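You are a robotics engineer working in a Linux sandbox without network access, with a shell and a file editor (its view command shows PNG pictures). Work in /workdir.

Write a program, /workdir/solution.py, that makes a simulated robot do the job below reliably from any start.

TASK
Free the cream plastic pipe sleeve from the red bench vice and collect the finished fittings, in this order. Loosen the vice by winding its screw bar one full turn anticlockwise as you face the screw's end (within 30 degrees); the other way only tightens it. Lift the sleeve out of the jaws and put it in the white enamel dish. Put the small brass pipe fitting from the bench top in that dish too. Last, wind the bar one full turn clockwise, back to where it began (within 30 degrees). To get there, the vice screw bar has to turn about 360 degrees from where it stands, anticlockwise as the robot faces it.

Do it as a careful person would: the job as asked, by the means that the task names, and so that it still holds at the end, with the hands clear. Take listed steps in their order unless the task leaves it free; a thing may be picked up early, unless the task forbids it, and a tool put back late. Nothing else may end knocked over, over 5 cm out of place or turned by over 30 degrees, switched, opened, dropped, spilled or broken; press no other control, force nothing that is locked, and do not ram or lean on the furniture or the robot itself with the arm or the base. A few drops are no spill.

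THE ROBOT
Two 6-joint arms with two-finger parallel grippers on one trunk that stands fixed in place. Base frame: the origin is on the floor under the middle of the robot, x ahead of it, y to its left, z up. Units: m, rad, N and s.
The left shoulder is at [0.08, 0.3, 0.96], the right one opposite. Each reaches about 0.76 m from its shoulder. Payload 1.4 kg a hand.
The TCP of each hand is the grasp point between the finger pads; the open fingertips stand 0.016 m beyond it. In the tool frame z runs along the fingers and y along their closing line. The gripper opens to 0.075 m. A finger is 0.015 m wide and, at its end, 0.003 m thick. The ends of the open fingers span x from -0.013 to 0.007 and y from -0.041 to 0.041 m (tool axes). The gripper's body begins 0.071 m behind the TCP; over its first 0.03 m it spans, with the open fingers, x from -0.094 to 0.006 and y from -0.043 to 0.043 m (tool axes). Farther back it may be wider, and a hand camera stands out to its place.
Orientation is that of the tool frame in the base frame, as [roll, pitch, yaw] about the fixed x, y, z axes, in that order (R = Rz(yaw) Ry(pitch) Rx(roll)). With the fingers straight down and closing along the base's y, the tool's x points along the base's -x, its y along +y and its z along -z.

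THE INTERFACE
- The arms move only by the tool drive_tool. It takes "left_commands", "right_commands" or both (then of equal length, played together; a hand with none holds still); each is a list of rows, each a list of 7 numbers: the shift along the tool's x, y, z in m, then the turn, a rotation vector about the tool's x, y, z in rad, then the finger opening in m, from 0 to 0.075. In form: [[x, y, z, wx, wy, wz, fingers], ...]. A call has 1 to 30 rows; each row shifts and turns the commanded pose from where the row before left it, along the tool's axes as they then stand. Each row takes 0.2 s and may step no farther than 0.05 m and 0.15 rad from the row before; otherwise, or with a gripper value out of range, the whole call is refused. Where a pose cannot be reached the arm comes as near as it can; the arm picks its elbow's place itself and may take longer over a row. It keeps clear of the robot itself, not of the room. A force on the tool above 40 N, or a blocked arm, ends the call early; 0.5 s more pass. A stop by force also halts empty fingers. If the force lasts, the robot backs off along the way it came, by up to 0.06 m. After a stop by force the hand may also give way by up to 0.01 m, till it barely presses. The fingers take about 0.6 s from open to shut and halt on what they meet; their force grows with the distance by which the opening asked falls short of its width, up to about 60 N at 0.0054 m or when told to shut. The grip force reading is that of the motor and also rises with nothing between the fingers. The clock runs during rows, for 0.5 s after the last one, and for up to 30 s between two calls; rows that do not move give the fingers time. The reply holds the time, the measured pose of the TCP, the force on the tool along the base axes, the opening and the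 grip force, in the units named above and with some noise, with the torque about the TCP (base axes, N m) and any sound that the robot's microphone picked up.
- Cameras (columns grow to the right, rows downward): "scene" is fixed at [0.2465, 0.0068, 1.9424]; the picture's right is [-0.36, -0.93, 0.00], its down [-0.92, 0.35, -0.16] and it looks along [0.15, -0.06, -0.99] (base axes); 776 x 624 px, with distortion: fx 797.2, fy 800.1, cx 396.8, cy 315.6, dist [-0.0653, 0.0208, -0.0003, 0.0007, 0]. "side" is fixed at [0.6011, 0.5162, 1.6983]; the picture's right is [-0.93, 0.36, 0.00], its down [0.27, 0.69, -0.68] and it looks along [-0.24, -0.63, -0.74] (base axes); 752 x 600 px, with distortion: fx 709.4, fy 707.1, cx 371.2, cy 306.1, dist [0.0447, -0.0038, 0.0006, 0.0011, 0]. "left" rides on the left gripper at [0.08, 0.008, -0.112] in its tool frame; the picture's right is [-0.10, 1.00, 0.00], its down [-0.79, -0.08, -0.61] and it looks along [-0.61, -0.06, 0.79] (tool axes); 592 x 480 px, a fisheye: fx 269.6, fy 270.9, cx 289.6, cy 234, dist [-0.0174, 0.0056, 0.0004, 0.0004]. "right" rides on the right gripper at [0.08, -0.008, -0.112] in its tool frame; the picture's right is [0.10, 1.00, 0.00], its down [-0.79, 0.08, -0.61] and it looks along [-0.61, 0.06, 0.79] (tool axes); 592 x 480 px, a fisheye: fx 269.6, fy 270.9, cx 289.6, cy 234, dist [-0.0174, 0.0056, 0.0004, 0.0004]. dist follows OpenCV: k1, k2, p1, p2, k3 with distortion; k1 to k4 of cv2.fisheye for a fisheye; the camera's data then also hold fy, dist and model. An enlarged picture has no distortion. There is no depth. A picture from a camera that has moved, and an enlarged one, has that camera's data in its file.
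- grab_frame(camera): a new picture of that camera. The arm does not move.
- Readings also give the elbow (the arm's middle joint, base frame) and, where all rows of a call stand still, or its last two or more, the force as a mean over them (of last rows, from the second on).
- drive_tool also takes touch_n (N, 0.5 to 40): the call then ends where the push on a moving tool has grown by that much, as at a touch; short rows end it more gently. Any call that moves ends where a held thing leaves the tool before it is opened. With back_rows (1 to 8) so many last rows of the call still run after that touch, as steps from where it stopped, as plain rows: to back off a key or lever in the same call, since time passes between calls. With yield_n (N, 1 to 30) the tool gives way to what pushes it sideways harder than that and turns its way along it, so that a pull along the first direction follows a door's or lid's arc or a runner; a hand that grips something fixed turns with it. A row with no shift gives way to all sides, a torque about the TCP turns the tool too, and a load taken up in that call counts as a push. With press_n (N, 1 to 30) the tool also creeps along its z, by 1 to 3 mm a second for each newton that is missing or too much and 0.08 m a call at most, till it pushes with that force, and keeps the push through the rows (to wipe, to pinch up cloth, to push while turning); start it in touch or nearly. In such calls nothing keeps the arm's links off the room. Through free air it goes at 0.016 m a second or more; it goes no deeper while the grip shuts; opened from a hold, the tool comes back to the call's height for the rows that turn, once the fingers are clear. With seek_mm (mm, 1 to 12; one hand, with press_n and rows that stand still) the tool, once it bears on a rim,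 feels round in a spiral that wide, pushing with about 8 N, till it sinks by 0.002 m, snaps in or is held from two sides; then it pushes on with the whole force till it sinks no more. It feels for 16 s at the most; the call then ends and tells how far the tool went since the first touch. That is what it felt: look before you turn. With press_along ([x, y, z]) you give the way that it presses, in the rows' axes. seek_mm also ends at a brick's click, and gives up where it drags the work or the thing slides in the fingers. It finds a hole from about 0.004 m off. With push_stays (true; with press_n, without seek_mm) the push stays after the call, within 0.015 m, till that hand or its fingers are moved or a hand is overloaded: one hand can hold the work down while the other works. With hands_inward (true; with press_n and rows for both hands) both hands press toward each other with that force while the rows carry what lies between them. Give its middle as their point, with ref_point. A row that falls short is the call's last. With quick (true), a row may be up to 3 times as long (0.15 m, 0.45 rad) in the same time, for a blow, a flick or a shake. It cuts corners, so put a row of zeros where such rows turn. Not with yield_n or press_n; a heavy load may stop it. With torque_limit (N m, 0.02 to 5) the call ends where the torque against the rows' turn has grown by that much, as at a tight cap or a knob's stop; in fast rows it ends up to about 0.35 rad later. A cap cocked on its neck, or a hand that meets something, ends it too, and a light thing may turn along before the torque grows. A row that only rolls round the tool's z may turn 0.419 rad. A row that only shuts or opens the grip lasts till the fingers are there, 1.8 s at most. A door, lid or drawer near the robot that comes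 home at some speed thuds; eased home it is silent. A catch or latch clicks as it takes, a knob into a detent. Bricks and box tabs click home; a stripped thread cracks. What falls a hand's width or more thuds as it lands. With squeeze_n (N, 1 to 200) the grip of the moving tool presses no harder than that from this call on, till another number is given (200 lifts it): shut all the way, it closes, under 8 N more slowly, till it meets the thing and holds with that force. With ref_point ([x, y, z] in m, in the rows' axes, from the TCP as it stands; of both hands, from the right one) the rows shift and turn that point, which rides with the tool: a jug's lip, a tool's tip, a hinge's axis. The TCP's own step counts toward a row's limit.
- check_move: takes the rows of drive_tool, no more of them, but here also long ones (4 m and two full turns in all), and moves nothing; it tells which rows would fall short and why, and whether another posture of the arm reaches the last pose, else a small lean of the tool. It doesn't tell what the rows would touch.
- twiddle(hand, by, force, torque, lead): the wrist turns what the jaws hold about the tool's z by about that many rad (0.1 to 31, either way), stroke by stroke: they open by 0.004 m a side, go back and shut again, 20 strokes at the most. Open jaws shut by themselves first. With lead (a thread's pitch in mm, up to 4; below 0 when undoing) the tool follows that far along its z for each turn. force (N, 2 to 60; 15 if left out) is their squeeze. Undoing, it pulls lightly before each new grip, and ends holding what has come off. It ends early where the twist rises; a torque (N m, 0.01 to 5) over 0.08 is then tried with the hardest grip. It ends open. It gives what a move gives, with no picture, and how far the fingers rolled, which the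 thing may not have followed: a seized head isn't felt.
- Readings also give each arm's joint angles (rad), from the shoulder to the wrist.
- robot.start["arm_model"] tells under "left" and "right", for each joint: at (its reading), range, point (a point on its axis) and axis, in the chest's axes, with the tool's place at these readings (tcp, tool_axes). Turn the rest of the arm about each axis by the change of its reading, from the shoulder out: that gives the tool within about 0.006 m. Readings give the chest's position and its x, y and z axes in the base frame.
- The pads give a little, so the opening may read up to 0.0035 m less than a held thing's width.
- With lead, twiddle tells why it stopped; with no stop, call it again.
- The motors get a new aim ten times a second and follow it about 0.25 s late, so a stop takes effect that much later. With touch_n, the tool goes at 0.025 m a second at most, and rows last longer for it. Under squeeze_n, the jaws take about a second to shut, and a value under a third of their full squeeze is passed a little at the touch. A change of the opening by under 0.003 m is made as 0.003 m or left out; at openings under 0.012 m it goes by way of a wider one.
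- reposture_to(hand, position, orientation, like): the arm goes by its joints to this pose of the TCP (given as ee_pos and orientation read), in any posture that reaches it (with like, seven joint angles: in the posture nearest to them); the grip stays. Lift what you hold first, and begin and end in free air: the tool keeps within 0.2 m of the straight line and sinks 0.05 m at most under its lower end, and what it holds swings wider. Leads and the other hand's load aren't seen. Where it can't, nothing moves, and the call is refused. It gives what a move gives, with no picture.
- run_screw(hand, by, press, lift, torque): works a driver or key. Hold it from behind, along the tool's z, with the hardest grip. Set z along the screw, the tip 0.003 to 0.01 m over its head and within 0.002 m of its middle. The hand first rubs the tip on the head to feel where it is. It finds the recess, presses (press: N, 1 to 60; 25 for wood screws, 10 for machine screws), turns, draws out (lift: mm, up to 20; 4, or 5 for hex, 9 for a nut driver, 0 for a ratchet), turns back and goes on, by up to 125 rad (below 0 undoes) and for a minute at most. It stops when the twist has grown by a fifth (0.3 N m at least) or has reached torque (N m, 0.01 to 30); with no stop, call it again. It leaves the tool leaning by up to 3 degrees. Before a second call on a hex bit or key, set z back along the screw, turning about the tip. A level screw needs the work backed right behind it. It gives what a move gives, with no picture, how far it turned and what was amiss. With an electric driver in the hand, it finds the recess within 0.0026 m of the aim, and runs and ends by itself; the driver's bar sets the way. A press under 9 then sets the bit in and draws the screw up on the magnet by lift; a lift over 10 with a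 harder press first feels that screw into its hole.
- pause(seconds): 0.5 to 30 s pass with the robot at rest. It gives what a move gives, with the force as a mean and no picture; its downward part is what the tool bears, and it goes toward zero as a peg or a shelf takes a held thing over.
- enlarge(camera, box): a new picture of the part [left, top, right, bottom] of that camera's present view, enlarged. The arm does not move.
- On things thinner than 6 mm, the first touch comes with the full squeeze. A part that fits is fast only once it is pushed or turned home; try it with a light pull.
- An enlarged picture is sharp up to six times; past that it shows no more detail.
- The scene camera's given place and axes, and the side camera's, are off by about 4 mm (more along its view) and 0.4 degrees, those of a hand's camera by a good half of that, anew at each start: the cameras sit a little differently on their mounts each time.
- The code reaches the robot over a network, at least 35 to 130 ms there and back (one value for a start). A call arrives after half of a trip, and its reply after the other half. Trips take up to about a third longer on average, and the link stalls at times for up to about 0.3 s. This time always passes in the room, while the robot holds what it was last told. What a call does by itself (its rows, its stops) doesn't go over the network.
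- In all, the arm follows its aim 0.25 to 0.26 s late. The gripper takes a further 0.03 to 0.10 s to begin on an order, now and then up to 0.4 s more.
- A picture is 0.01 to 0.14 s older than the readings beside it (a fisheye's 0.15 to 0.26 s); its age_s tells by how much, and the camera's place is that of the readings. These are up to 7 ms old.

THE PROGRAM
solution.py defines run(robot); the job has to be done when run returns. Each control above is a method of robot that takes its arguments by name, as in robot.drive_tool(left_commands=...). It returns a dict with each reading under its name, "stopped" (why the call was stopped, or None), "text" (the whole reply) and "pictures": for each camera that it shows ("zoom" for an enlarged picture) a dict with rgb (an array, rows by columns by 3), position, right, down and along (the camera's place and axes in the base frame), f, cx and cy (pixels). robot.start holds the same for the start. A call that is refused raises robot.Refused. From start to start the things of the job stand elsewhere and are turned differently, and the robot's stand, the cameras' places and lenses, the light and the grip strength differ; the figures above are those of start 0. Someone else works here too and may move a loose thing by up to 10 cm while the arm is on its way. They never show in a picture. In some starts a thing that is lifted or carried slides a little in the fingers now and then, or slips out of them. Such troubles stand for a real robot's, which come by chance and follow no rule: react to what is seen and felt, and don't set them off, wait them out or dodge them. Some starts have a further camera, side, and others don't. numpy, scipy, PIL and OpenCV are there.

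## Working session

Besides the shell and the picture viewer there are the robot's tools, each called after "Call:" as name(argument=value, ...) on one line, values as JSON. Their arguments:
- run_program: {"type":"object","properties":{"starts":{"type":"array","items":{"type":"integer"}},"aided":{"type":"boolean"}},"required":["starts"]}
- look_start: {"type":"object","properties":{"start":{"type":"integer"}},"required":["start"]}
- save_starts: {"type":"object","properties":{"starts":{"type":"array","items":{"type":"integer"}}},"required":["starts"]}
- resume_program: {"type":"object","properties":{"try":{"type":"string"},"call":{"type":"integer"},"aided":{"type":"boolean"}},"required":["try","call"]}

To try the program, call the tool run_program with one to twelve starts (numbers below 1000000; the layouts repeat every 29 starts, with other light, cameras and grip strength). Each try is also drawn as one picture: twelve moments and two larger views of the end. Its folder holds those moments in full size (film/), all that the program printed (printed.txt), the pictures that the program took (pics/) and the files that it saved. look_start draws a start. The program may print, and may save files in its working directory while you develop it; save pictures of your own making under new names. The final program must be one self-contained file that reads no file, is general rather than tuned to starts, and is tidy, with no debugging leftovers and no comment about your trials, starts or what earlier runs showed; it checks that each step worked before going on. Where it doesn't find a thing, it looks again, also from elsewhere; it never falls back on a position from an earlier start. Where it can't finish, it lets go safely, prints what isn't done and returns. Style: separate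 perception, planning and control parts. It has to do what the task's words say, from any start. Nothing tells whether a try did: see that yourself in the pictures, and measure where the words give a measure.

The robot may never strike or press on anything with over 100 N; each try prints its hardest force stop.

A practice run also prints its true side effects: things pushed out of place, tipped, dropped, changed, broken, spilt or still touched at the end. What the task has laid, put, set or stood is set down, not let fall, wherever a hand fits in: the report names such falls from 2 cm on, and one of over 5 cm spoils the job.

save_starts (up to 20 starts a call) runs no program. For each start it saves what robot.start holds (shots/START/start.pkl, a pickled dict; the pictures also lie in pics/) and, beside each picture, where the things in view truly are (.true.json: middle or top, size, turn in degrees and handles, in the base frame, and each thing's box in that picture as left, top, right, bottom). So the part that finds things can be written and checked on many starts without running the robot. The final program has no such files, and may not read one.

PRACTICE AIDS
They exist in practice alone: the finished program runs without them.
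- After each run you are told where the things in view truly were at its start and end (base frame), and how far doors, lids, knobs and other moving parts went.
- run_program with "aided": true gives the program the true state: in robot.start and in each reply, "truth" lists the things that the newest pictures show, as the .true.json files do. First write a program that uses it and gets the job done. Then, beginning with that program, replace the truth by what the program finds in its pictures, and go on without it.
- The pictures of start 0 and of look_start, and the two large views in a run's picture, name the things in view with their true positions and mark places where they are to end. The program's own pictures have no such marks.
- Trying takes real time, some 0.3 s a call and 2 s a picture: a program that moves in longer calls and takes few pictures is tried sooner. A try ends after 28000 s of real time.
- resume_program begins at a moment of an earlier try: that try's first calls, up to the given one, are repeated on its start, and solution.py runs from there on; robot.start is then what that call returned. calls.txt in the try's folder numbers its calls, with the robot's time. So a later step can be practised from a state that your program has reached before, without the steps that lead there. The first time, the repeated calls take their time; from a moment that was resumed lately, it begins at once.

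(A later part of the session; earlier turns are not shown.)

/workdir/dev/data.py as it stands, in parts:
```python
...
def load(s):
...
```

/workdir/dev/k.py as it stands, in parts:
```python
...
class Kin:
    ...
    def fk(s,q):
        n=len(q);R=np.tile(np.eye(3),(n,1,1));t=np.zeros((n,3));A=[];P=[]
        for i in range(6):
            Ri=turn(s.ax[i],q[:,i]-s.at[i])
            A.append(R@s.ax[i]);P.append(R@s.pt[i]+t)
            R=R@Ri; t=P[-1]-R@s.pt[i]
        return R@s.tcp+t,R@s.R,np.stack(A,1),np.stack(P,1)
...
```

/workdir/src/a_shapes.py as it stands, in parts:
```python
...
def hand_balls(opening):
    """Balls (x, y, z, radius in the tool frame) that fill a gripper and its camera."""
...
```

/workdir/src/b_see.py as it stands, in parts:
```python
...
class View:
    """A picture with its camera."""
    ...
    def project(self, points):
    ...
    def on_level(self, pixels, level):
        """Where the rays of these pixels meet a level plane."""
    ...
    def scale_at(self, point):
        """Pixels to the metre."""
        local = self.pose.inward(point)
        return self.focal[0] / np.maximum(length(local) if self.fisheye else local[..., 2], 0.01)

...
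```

View /workdir/v/a.png

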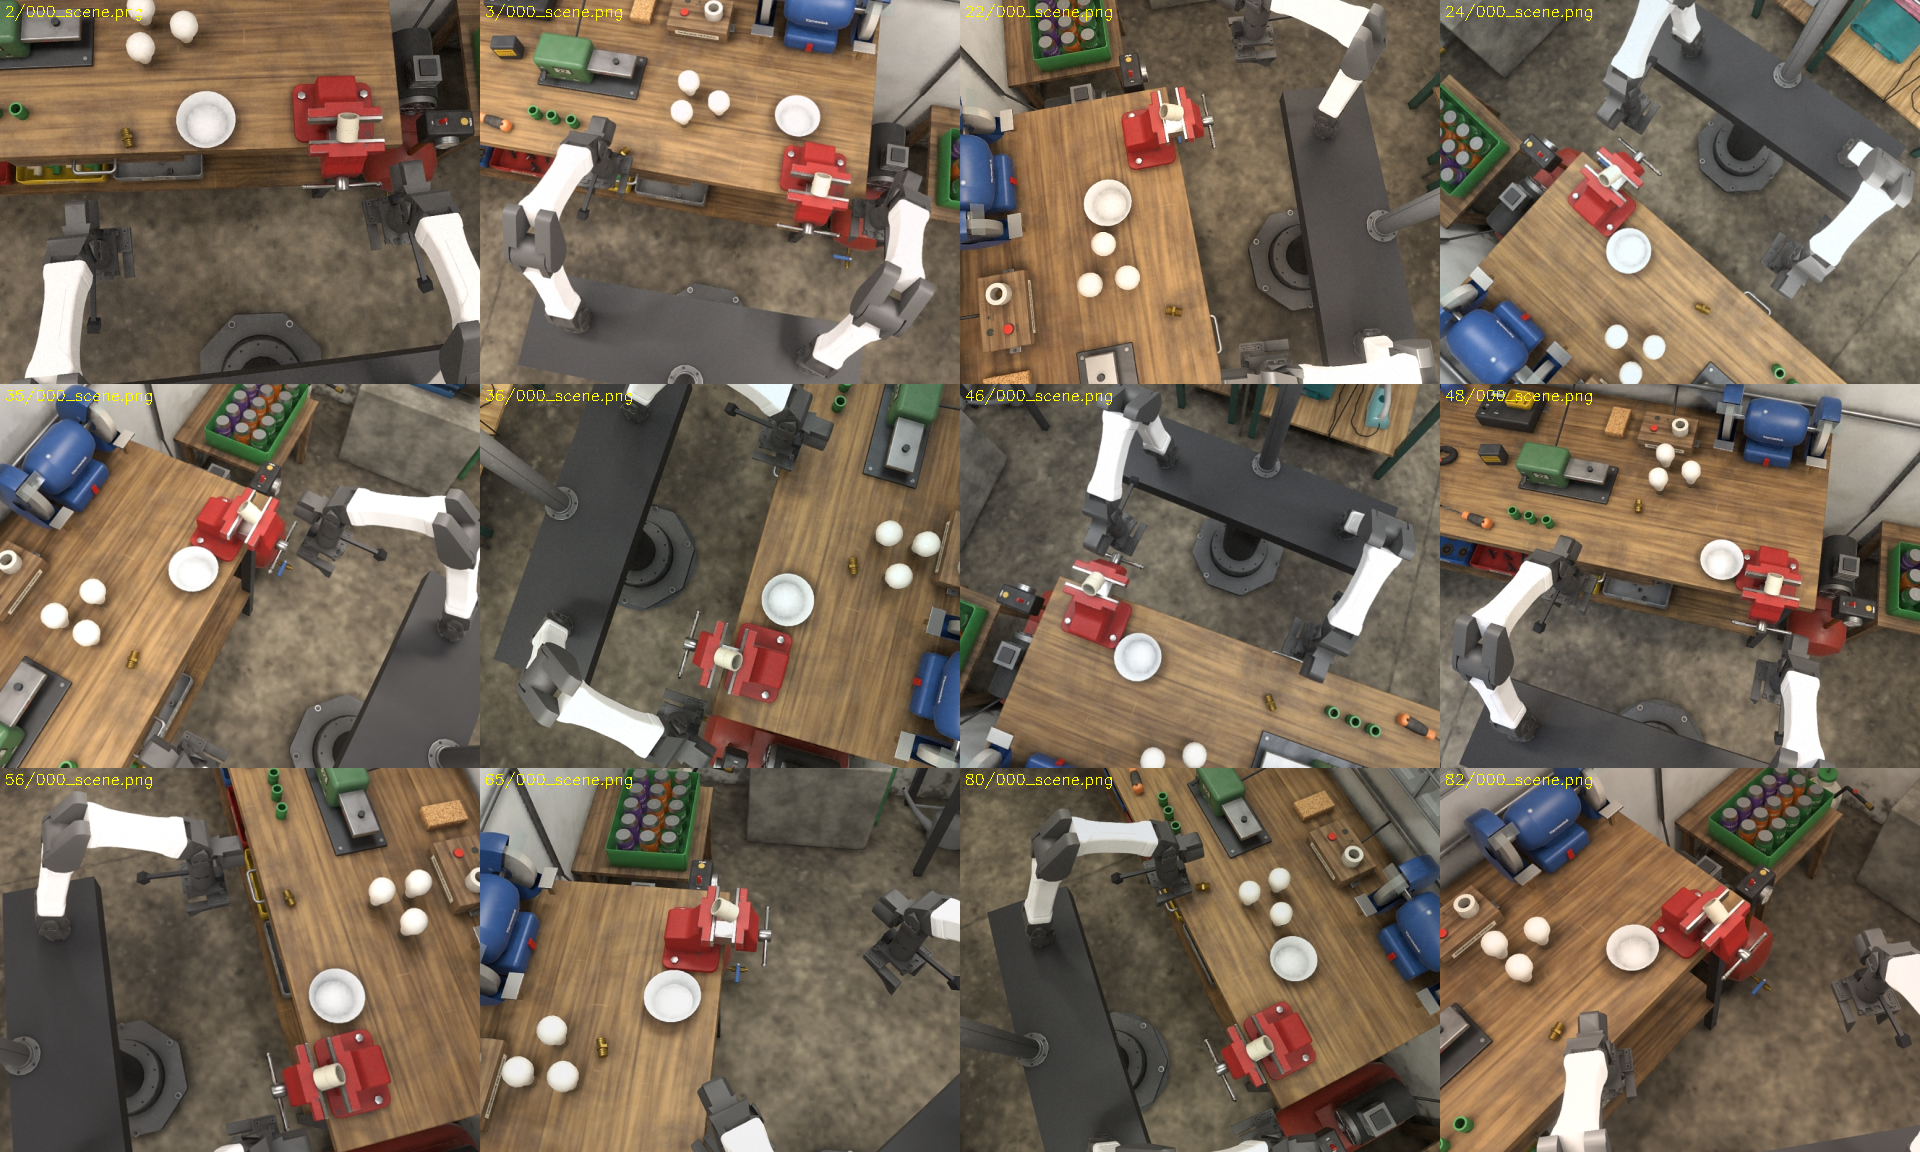

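View /workdir/v/b.png

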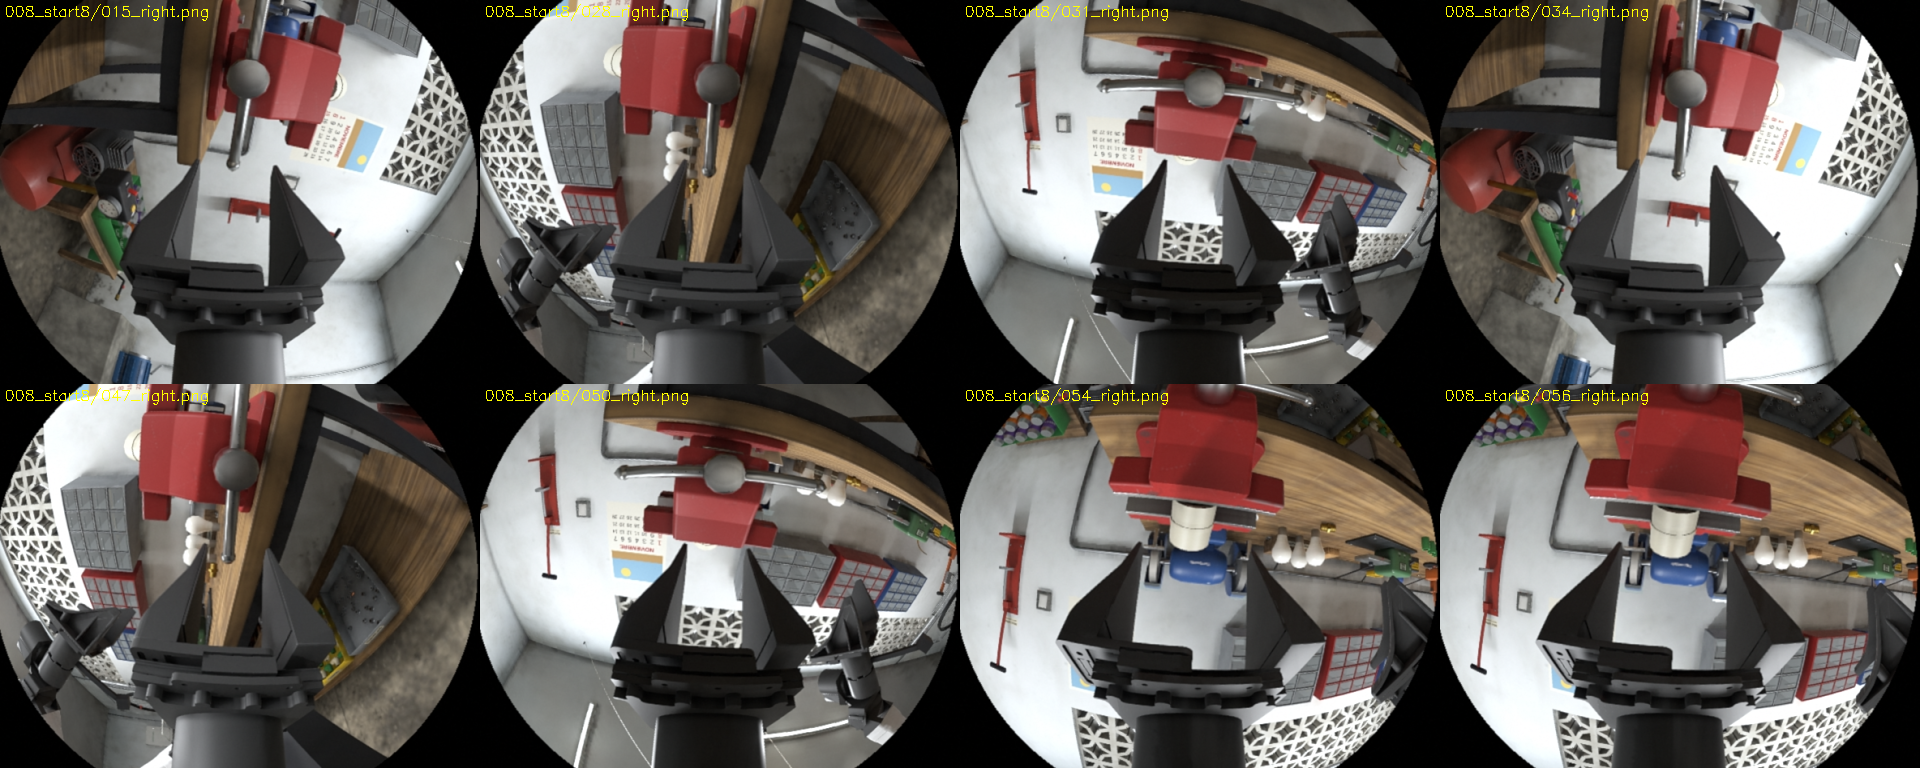

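```bash
cd /workdir/dev && cat ../src/a_shapes.py ../src/b_see.py > sol.py && cat > q.py <<'E'
from sol import *; from data import *; import k
np.set_printoptions(precision=3,suppress=True,linewidth=170)
st,T=load(0); a,b=View(st['pictures']['scene']),View(st['pictures']['side'])
for z in (.90,.92,.94,.96): print(z,a.on_level([700,392],z),b.on_level([408,203],z))
K=k.Kin(st,'right'); print(K.rng,K.at,K.pt,K.tcp,K.off,K.l1,K.l2,K.l3,K.a2,K.sg,K.sh,K.ax,sep='\n')
A=[];C=[]
for s in ALL[:60]:
    st,T=load(s); A.append(np.r_[st['chest position'],np.ravel(st['chest axes'])]); C.append(np.r_[st['pictures']['scene']['position'],st['pictures']['side']['position']])
print(np.min(A,0),np.max(A,0)); print(np.min(C,0),np.max(C,0))
print({t['name']:t['size'] for t in load(48)[1]['all']})
ims=[]
for s,c in ((0,'side'),(0,'scene'),(3,'side'),(36,'side'),(46,'side'),(46,'scene')):
    st,T=load(s); v=View(st['pictures'][c]); im=v.rgb[:,:,::-1].copy()
    for h in ('left','right'):
        K=k.Kin(st,h); p,R,Ax,P=(x[0] for x in K.fk(K.at[None])); hb=hand_balls(.075); B=[np.c_[hb[:,:3]@R.T+p,hb[:,3]]]
        W=p-R@K.off
        for u,w,n,r in ((P[1],P[2],7,.035),(P[2],P[3],7,.04),(P[3],W,2,.035)): B.append(np.c_[np.linspace(u,w,n),np.full(n,r)])
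        B.append([[*(W+K.sg[1]*-0.06*Ax[4]),.035]])
        B=np.vstack(B)
        for px,r in zip(v.project(B[:,:3]),B[:,3]*v.scale_at(B[:,:3])): cv2.circle(im,tuple(map(int,px)),int(r),(0,255,0),1)
    ims.append(cv2.resize(im,(660,528)))
cv2.imwrite('../v/a.png',np.vstack([np.hstack(ims[:3]),np.hstack(ims[3:])]))
E
python3 q.py; head -c 2500 ../runs/008_start25/printed.txt; grep -n "left the tool" ../runs/008_start25/printed.txt | head -2 | cut -c1-500; grep -A3 "left the tool" ../runs/008_start25/printed.txt | cut -c1-200
```

```text
0.9 [ 0.169 -0.391  0.9  ] [ 0.189 -0.373  0.9  ]
0.92 [ 0.171 -0.383  0.92 ] [ 0.2   -0.351  0.92 ]
0.94 [ 0.172 -0.376  0.94 ] [ 0.21  -0.328  0.94 ]
0.96 [ 0.174 -0.368  0.96 ] [ 0.22  -0.306  0.96 ]
[[-2.583  3.019]
 [-1.536  2.059]
 [ 0.035  3.054]
 [-1.536  1.536]
 [ 0.035  3.107]
 [-2.059  2.059]]
[-0.288  0.454  1.649  1.039  1.578 -0.3  ]
[[ 0.06  -0.3    0.919]
 [ 0.079 -0.306  0.96 ]
 [ 0.19  -0.339  1.197]
 [ 0.422 -0.407  1.125]
 [ 0.46  -0.419  1.051]
 [ 0.422 -0.408  1.015]]
[ 0.378 -0.409  0.884]
[ 0.044 -0.     0.166]
0.26399339006876676
0.2522191507399865
0.07401353740424166
-0.24024189681137934
[1. 1. 1.]
[ 0.02  -0.     0.041]
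[[ 0.     0.     1.   ]
 [ 0.284  0.959  0.   ]
 [ 0.284  0.959  0.   ]
 [ 0.284  0.959  0.   ]
 [-0.959  0.284 -0.   ]
 [-0.002 -0.007 -1.   ]]
[-0.   -0.    0.96  1.    0.    0.    0.    1.    0.    0.    0.    1.  ] [0.   0.   0.96 1.   0.   0.   0.   1.   0.   0.   0.   1.  ]
[-0.089 -0.371  1.86  -0.19  -0.75   1.51 ] [0.764 0.429 2.35  1.166 1.024 2.299]
1.7 right cmd [ 0.2973 -0.2967  0.8846] err mm [ 0.3 -1.1  0.5] deg [-0.1  0.4  0.1] f [ 3.9 -0.8  1.1] 0.0749 None []
margin [0.60523764]
4.3 right cmd [ 0.26 -0.3   1.1 ] err mm [-0.5  0.1 -0.4] deg [-0.1  0.1 -0.1] f [0.5 2.5 2. ] 0.0749 None []
5.9 left cmd [0.2977 0.306  0.8849] err mm [ 0.1 -1.3 -0.7] deg [0.1 0.4 0.2] f [ 4.8 -0.7  0.9] 0.0749 None []
margin [0.60525226]
8.6 left cmd [0.26 0.3  1.1 ] err mm [-0.1  0.6 -1.1] deg [0.1 0.1 0.2] f [ 0.7 -2.8  3.3] 0.0749 None []
tilt 45 0.03701435250532503
margin [0.17363065]
15.3 right cmd [ 0.3335 -0.1912  0.9774] err mm [-4.2 -7.6 13.5] deg [-5.6 -0.7  6.1] f [ 0.4 -0.6  1.4] 0.0499 None []
16.4 right cmd [ 0.3335 -0.1912  0.9774] err mm [-0.3 -0.3  2.4] deg [ 0.1 -0.3  0.3] f [0.1 0.3 3.5] 0.0499 None []
17.7 right cmd [ 0.3688 -0.192   0.942 ] err mm [ 0.6 -0.5  2.9] deg [ 0.1 -0.6 -0.1] f [-1.8  1.7  1.9] 0.0499 None []
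21.0 right cmd [ 0.3688 -0.192   0.942 ] err mm [2.4 0.1 2.4] deg [ 0.7 -0.7 -0.4] f [-0.8  0.4  0.6] 0.0117 None []
24.6 right cmd [ 0.3685 -0.137   0.997 ] err mm [2.6 4.1 1.4] deg [ 2.2 -0.7 -0.5] f [-4.  -4.1 -4. ] 0.0101 None []
   hand angle 94.2 r 0.0566 x 0.0010 bar 90.6 50 [ 0.092 -0.     0.089]
28.4 right cmd [ 0.3682 -0.0819  0.942 ] err mm [1.9 0.7 6.5] deg [ 1.3 -1.1 -1. ] f [-1.3  1.1  2.6] 0.0143 stopped in row 15 (right hand): the held thing left the tool; the commanded pose is now the measured one ['stopped in row 15 (right hand): the held thing left the tool; the commanded pose is now the measured one']
   hand angle 173.4 r 0.0562 x -0.0011 bar 171.8 48 [ 0.091 -0.     0.089]
29.3 right cmd [ 0.3682 -0.0822  0.9363] err mm [ 1.3  2.2 10.2] deg [ 3.4 -1.4 -2.5] f [-0.7  1.   1.8] 0.0143 None []
   hand angle 175.5 r 0.0572 x -0.0017 bar 173.8 48 [ 0.091 -0.     0.089]
30.3 right cmd [ 0.3682 -0.0822  0.9363] err mm [ 2.6  2.2 11.1] deg [ 2.3 -1.4 -1.6] f [-0.3  0.7  0.2] 0.0403 None []
31.5 right cmd [ 0.3358 -0.0812  0.9774] err mm [ 1.7 -1.2  0.6] deg [ 0.7 -0.5 -0.7] f [1.8 4.2 1. ] 0.0403 None []
35.1 right cmd [ 0.3317 -0.1362  1.0324] err mm [0.1 0.7 4.7] deg [ 0.5 -1.1 -0.7] f [1.9 2.1 2.8] 0.0403 None []
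margin [0.16776483]
41.2 right cmd [ 0.3305 -0.1912  0.9774] err mm [-0.9  0.9  3.6] deg [ 0.8 -1.1 -0.6] f [1.8 2.6 2.7] 0.0502 None []
42.4 right cmd [ 0.3658 -0.1919  0.942 ] err mm [-0.1  1.   6.2] deg [ 1.3 -1.  -1.2] f [-1.5  0.1  0.6] 0.0502 None []
45.8 right cmd [ 0.3658 -0.1919  0.942 ] err mm [-1.7  1.3  2.1] deg [ 1.6 -0.2 -1.4] f [-1.6  0.7  015:28.4 right cmd [ 0.3682 -0.0819  0.942 ] err mm [1.9 0.7 6.5] deg [ 1.3 -1.1 -1. ] f [-1.3  1.1  2.6] 0.0143 stopped in row 15 (right hand): the held thing left the tool; the commanded pose is now the measured one ['stopped in row 15 (right hand): the held thing left the tool; the commanded pose is now the measured one']
26:49.5 right cmd [ 0.3655 -0.1369  0.997 ] err mm [-1.4 -3.7  4.1] deg [ 1.5 -0.7 -1.6] f [0.7 0.4 0.9] 0.0 stopped in row 15 (right hand): the held thing left the tool; the commanded pose is now the measured one ['stopped in row 15 (right hand): the held thing left the tool; the commanded pose is now the measured one']
28.4 right cmd [ 0.3682 -0.0819  0.942 ] err mm [1.9 0.7 6.5] deg [ 1.3 -1.1 -1. ] f [-1.3  1.1  2.6] 0.0143 stopped in row 15 (right hand): the held thing left the tool; the commanded pose is now the
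   hand angle 173.4 r 0.0562 x -0.0011 bar 171.8 48 [ 0.091 -0.     0.089]
29.3 right cmd [ 0.3682 -0.0822  0.9363] err mm [ 1.3  2.2 10.2] deg [ 3.4 -1.4 -2.5] f [-0.7  1.   1.8] 0.0143 None []
   hand angle 175.5 r 0.0572 x -0.0017 bar 173.8 48 [ 0.091 -0.     0.089]
--
49.5 right cmd [ 0.3655 -0.1369  0.997 ] err mm [-1.4 -3.7  4.1] deg [ 1.5 -0.7 -1.6] f [0.7 0.4 0.9] 0.0 stopped in row 15 (right hand): the held thing left the tool; the commanded pose is now the me
   hand angle 86.4 r 0.0592 x -0.0058 bar 225.1 48 [ 0.091 -0.     0.089]
53.1 right cmd [ 0.3652 -0.0819  0.942 ] err mm [ 1.5 -2.9  8. ] deg [ 1.9 -0.7 -1.7] f [-0.6 -1.   1.6] 0.0 None []
   hand angle 171.3 r 0.0527 x -0.0044 bar 225.1 48 [ 0.091 -0.     0.089]Traceback (most recent call last):
  File "/workdir/dev/q.py", line 10, in <module>
    print({t['name']:t['size'] for t in load(48)[1]['all']})
                     ~^^^^^^^^
KeyError: 'size'
```

View /workdir/v/a.png

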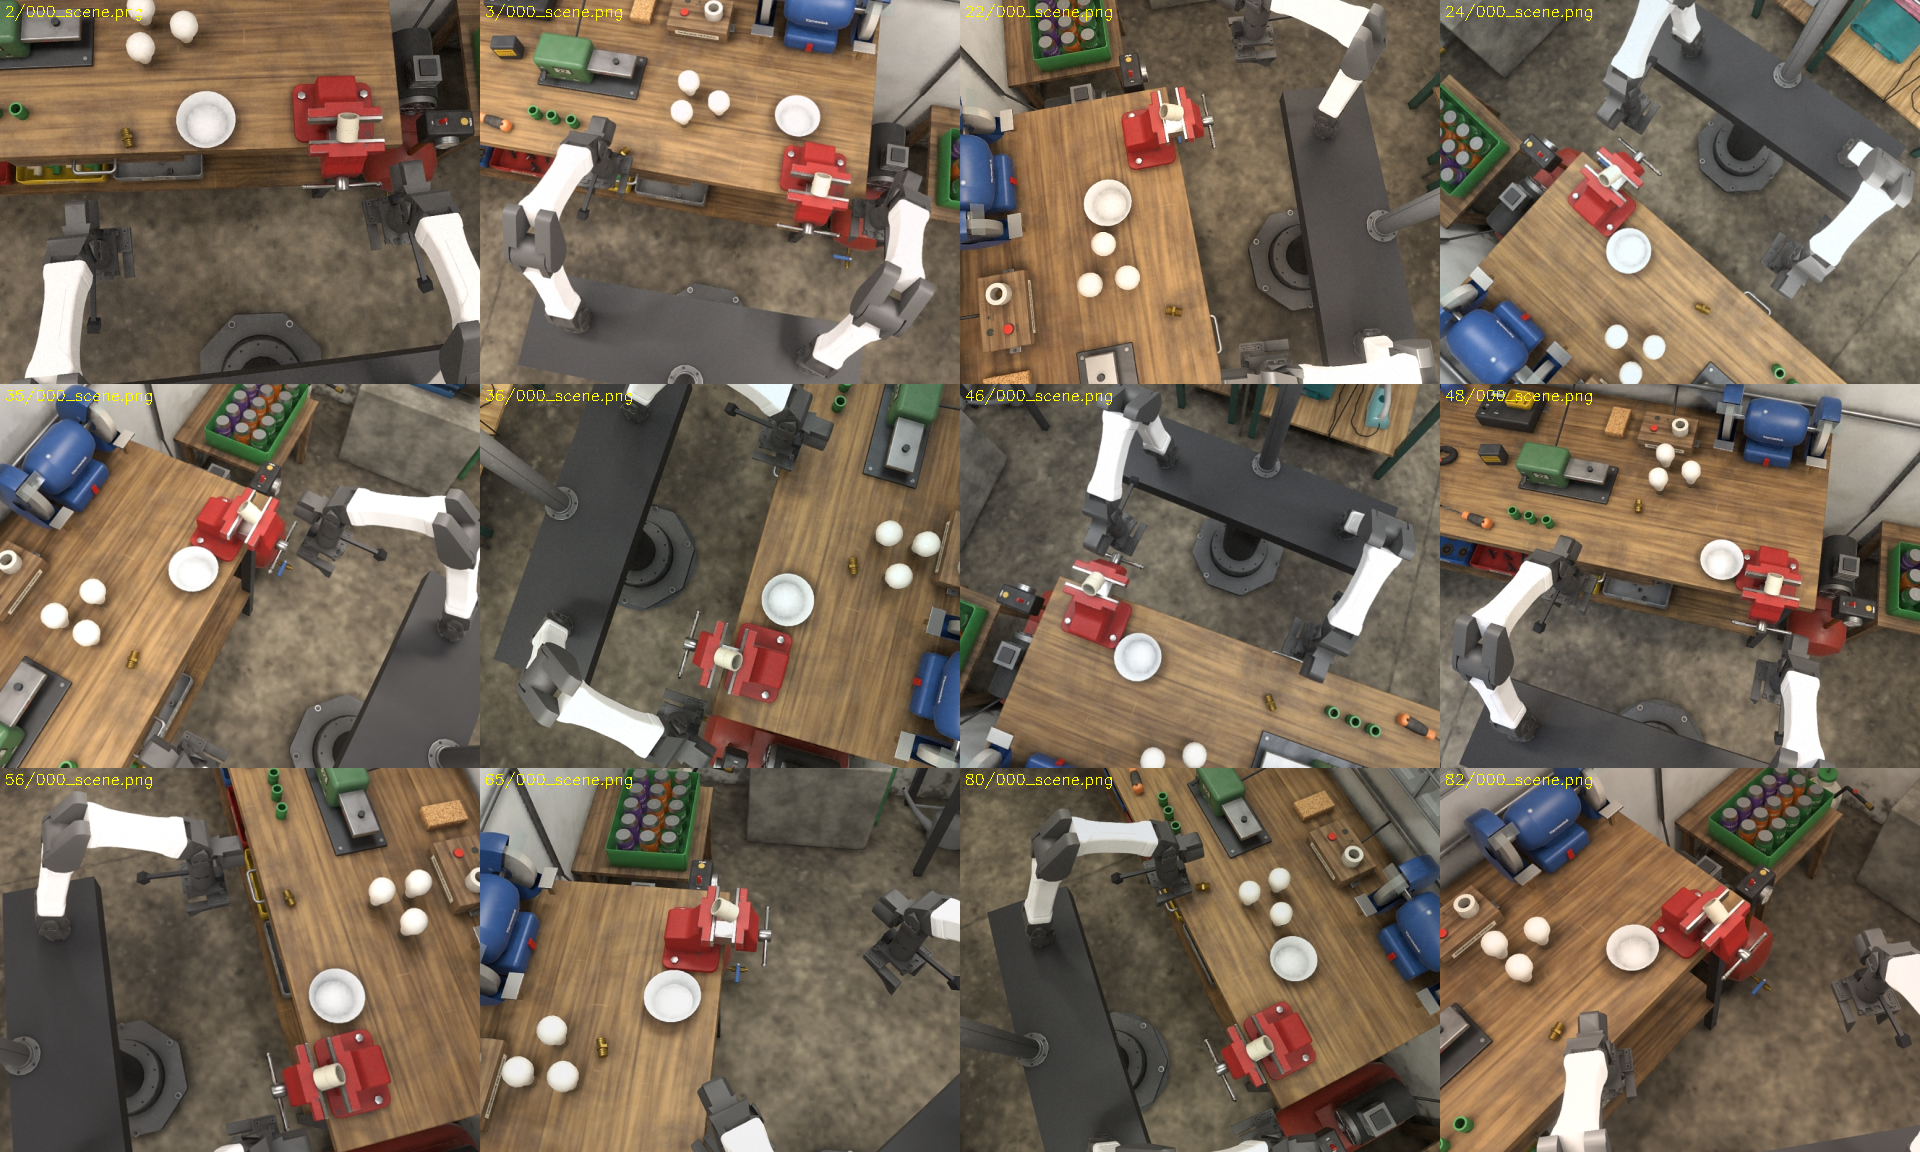

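```bash
cd /workdir/dev && sed -i "s/t\['size'\]/t.get('size')/; s/(.90,.92,.94,.96)/(.86,.87,.88)/; /K.rng,K.at/d" q.py && python3 q.py
```

```text
0.86 [ 0.166 -0.406  0.86 ] [ 0.169 -0.417  0.86 ]
0.87 [ 0.167 -0.403  0.87 ] [ 0.174 -0.406  0.87 ]
0.88 [ 0.168 -0.399  0.88 ] [ 0.179 -0.395  0.88 ]
[-0.   -0.    0.96  1.    0.    0.    0.    1.    0.    0.    0.    1.  ] [0.   0.   0.96 1.   0.   0.   0.   1.   0.   0.   0.   1.  ]
[-0.089 -0.371  1.86  -0.19  -0.75   1.51 ] [0.764 0.429 2.35  1.166 1.024 2.299]
{'vice screw bar': None, 'pvc sleeve': [0.04, 0.035, 0.045], 'enamel dish': [0.124, 0.121, 0.036], 'brass nipple': [0.04, 0.027, 0.027], 'pipe coupling': [0.029, 0.025, 0.036], 'vice jaw': None, 'water pump pliers': [0.243, 0.058, 0.017], 'pliers': [0.173, 0.04, 0.016], 'pliers drawer': None, 'pipe welder switch': None}
```

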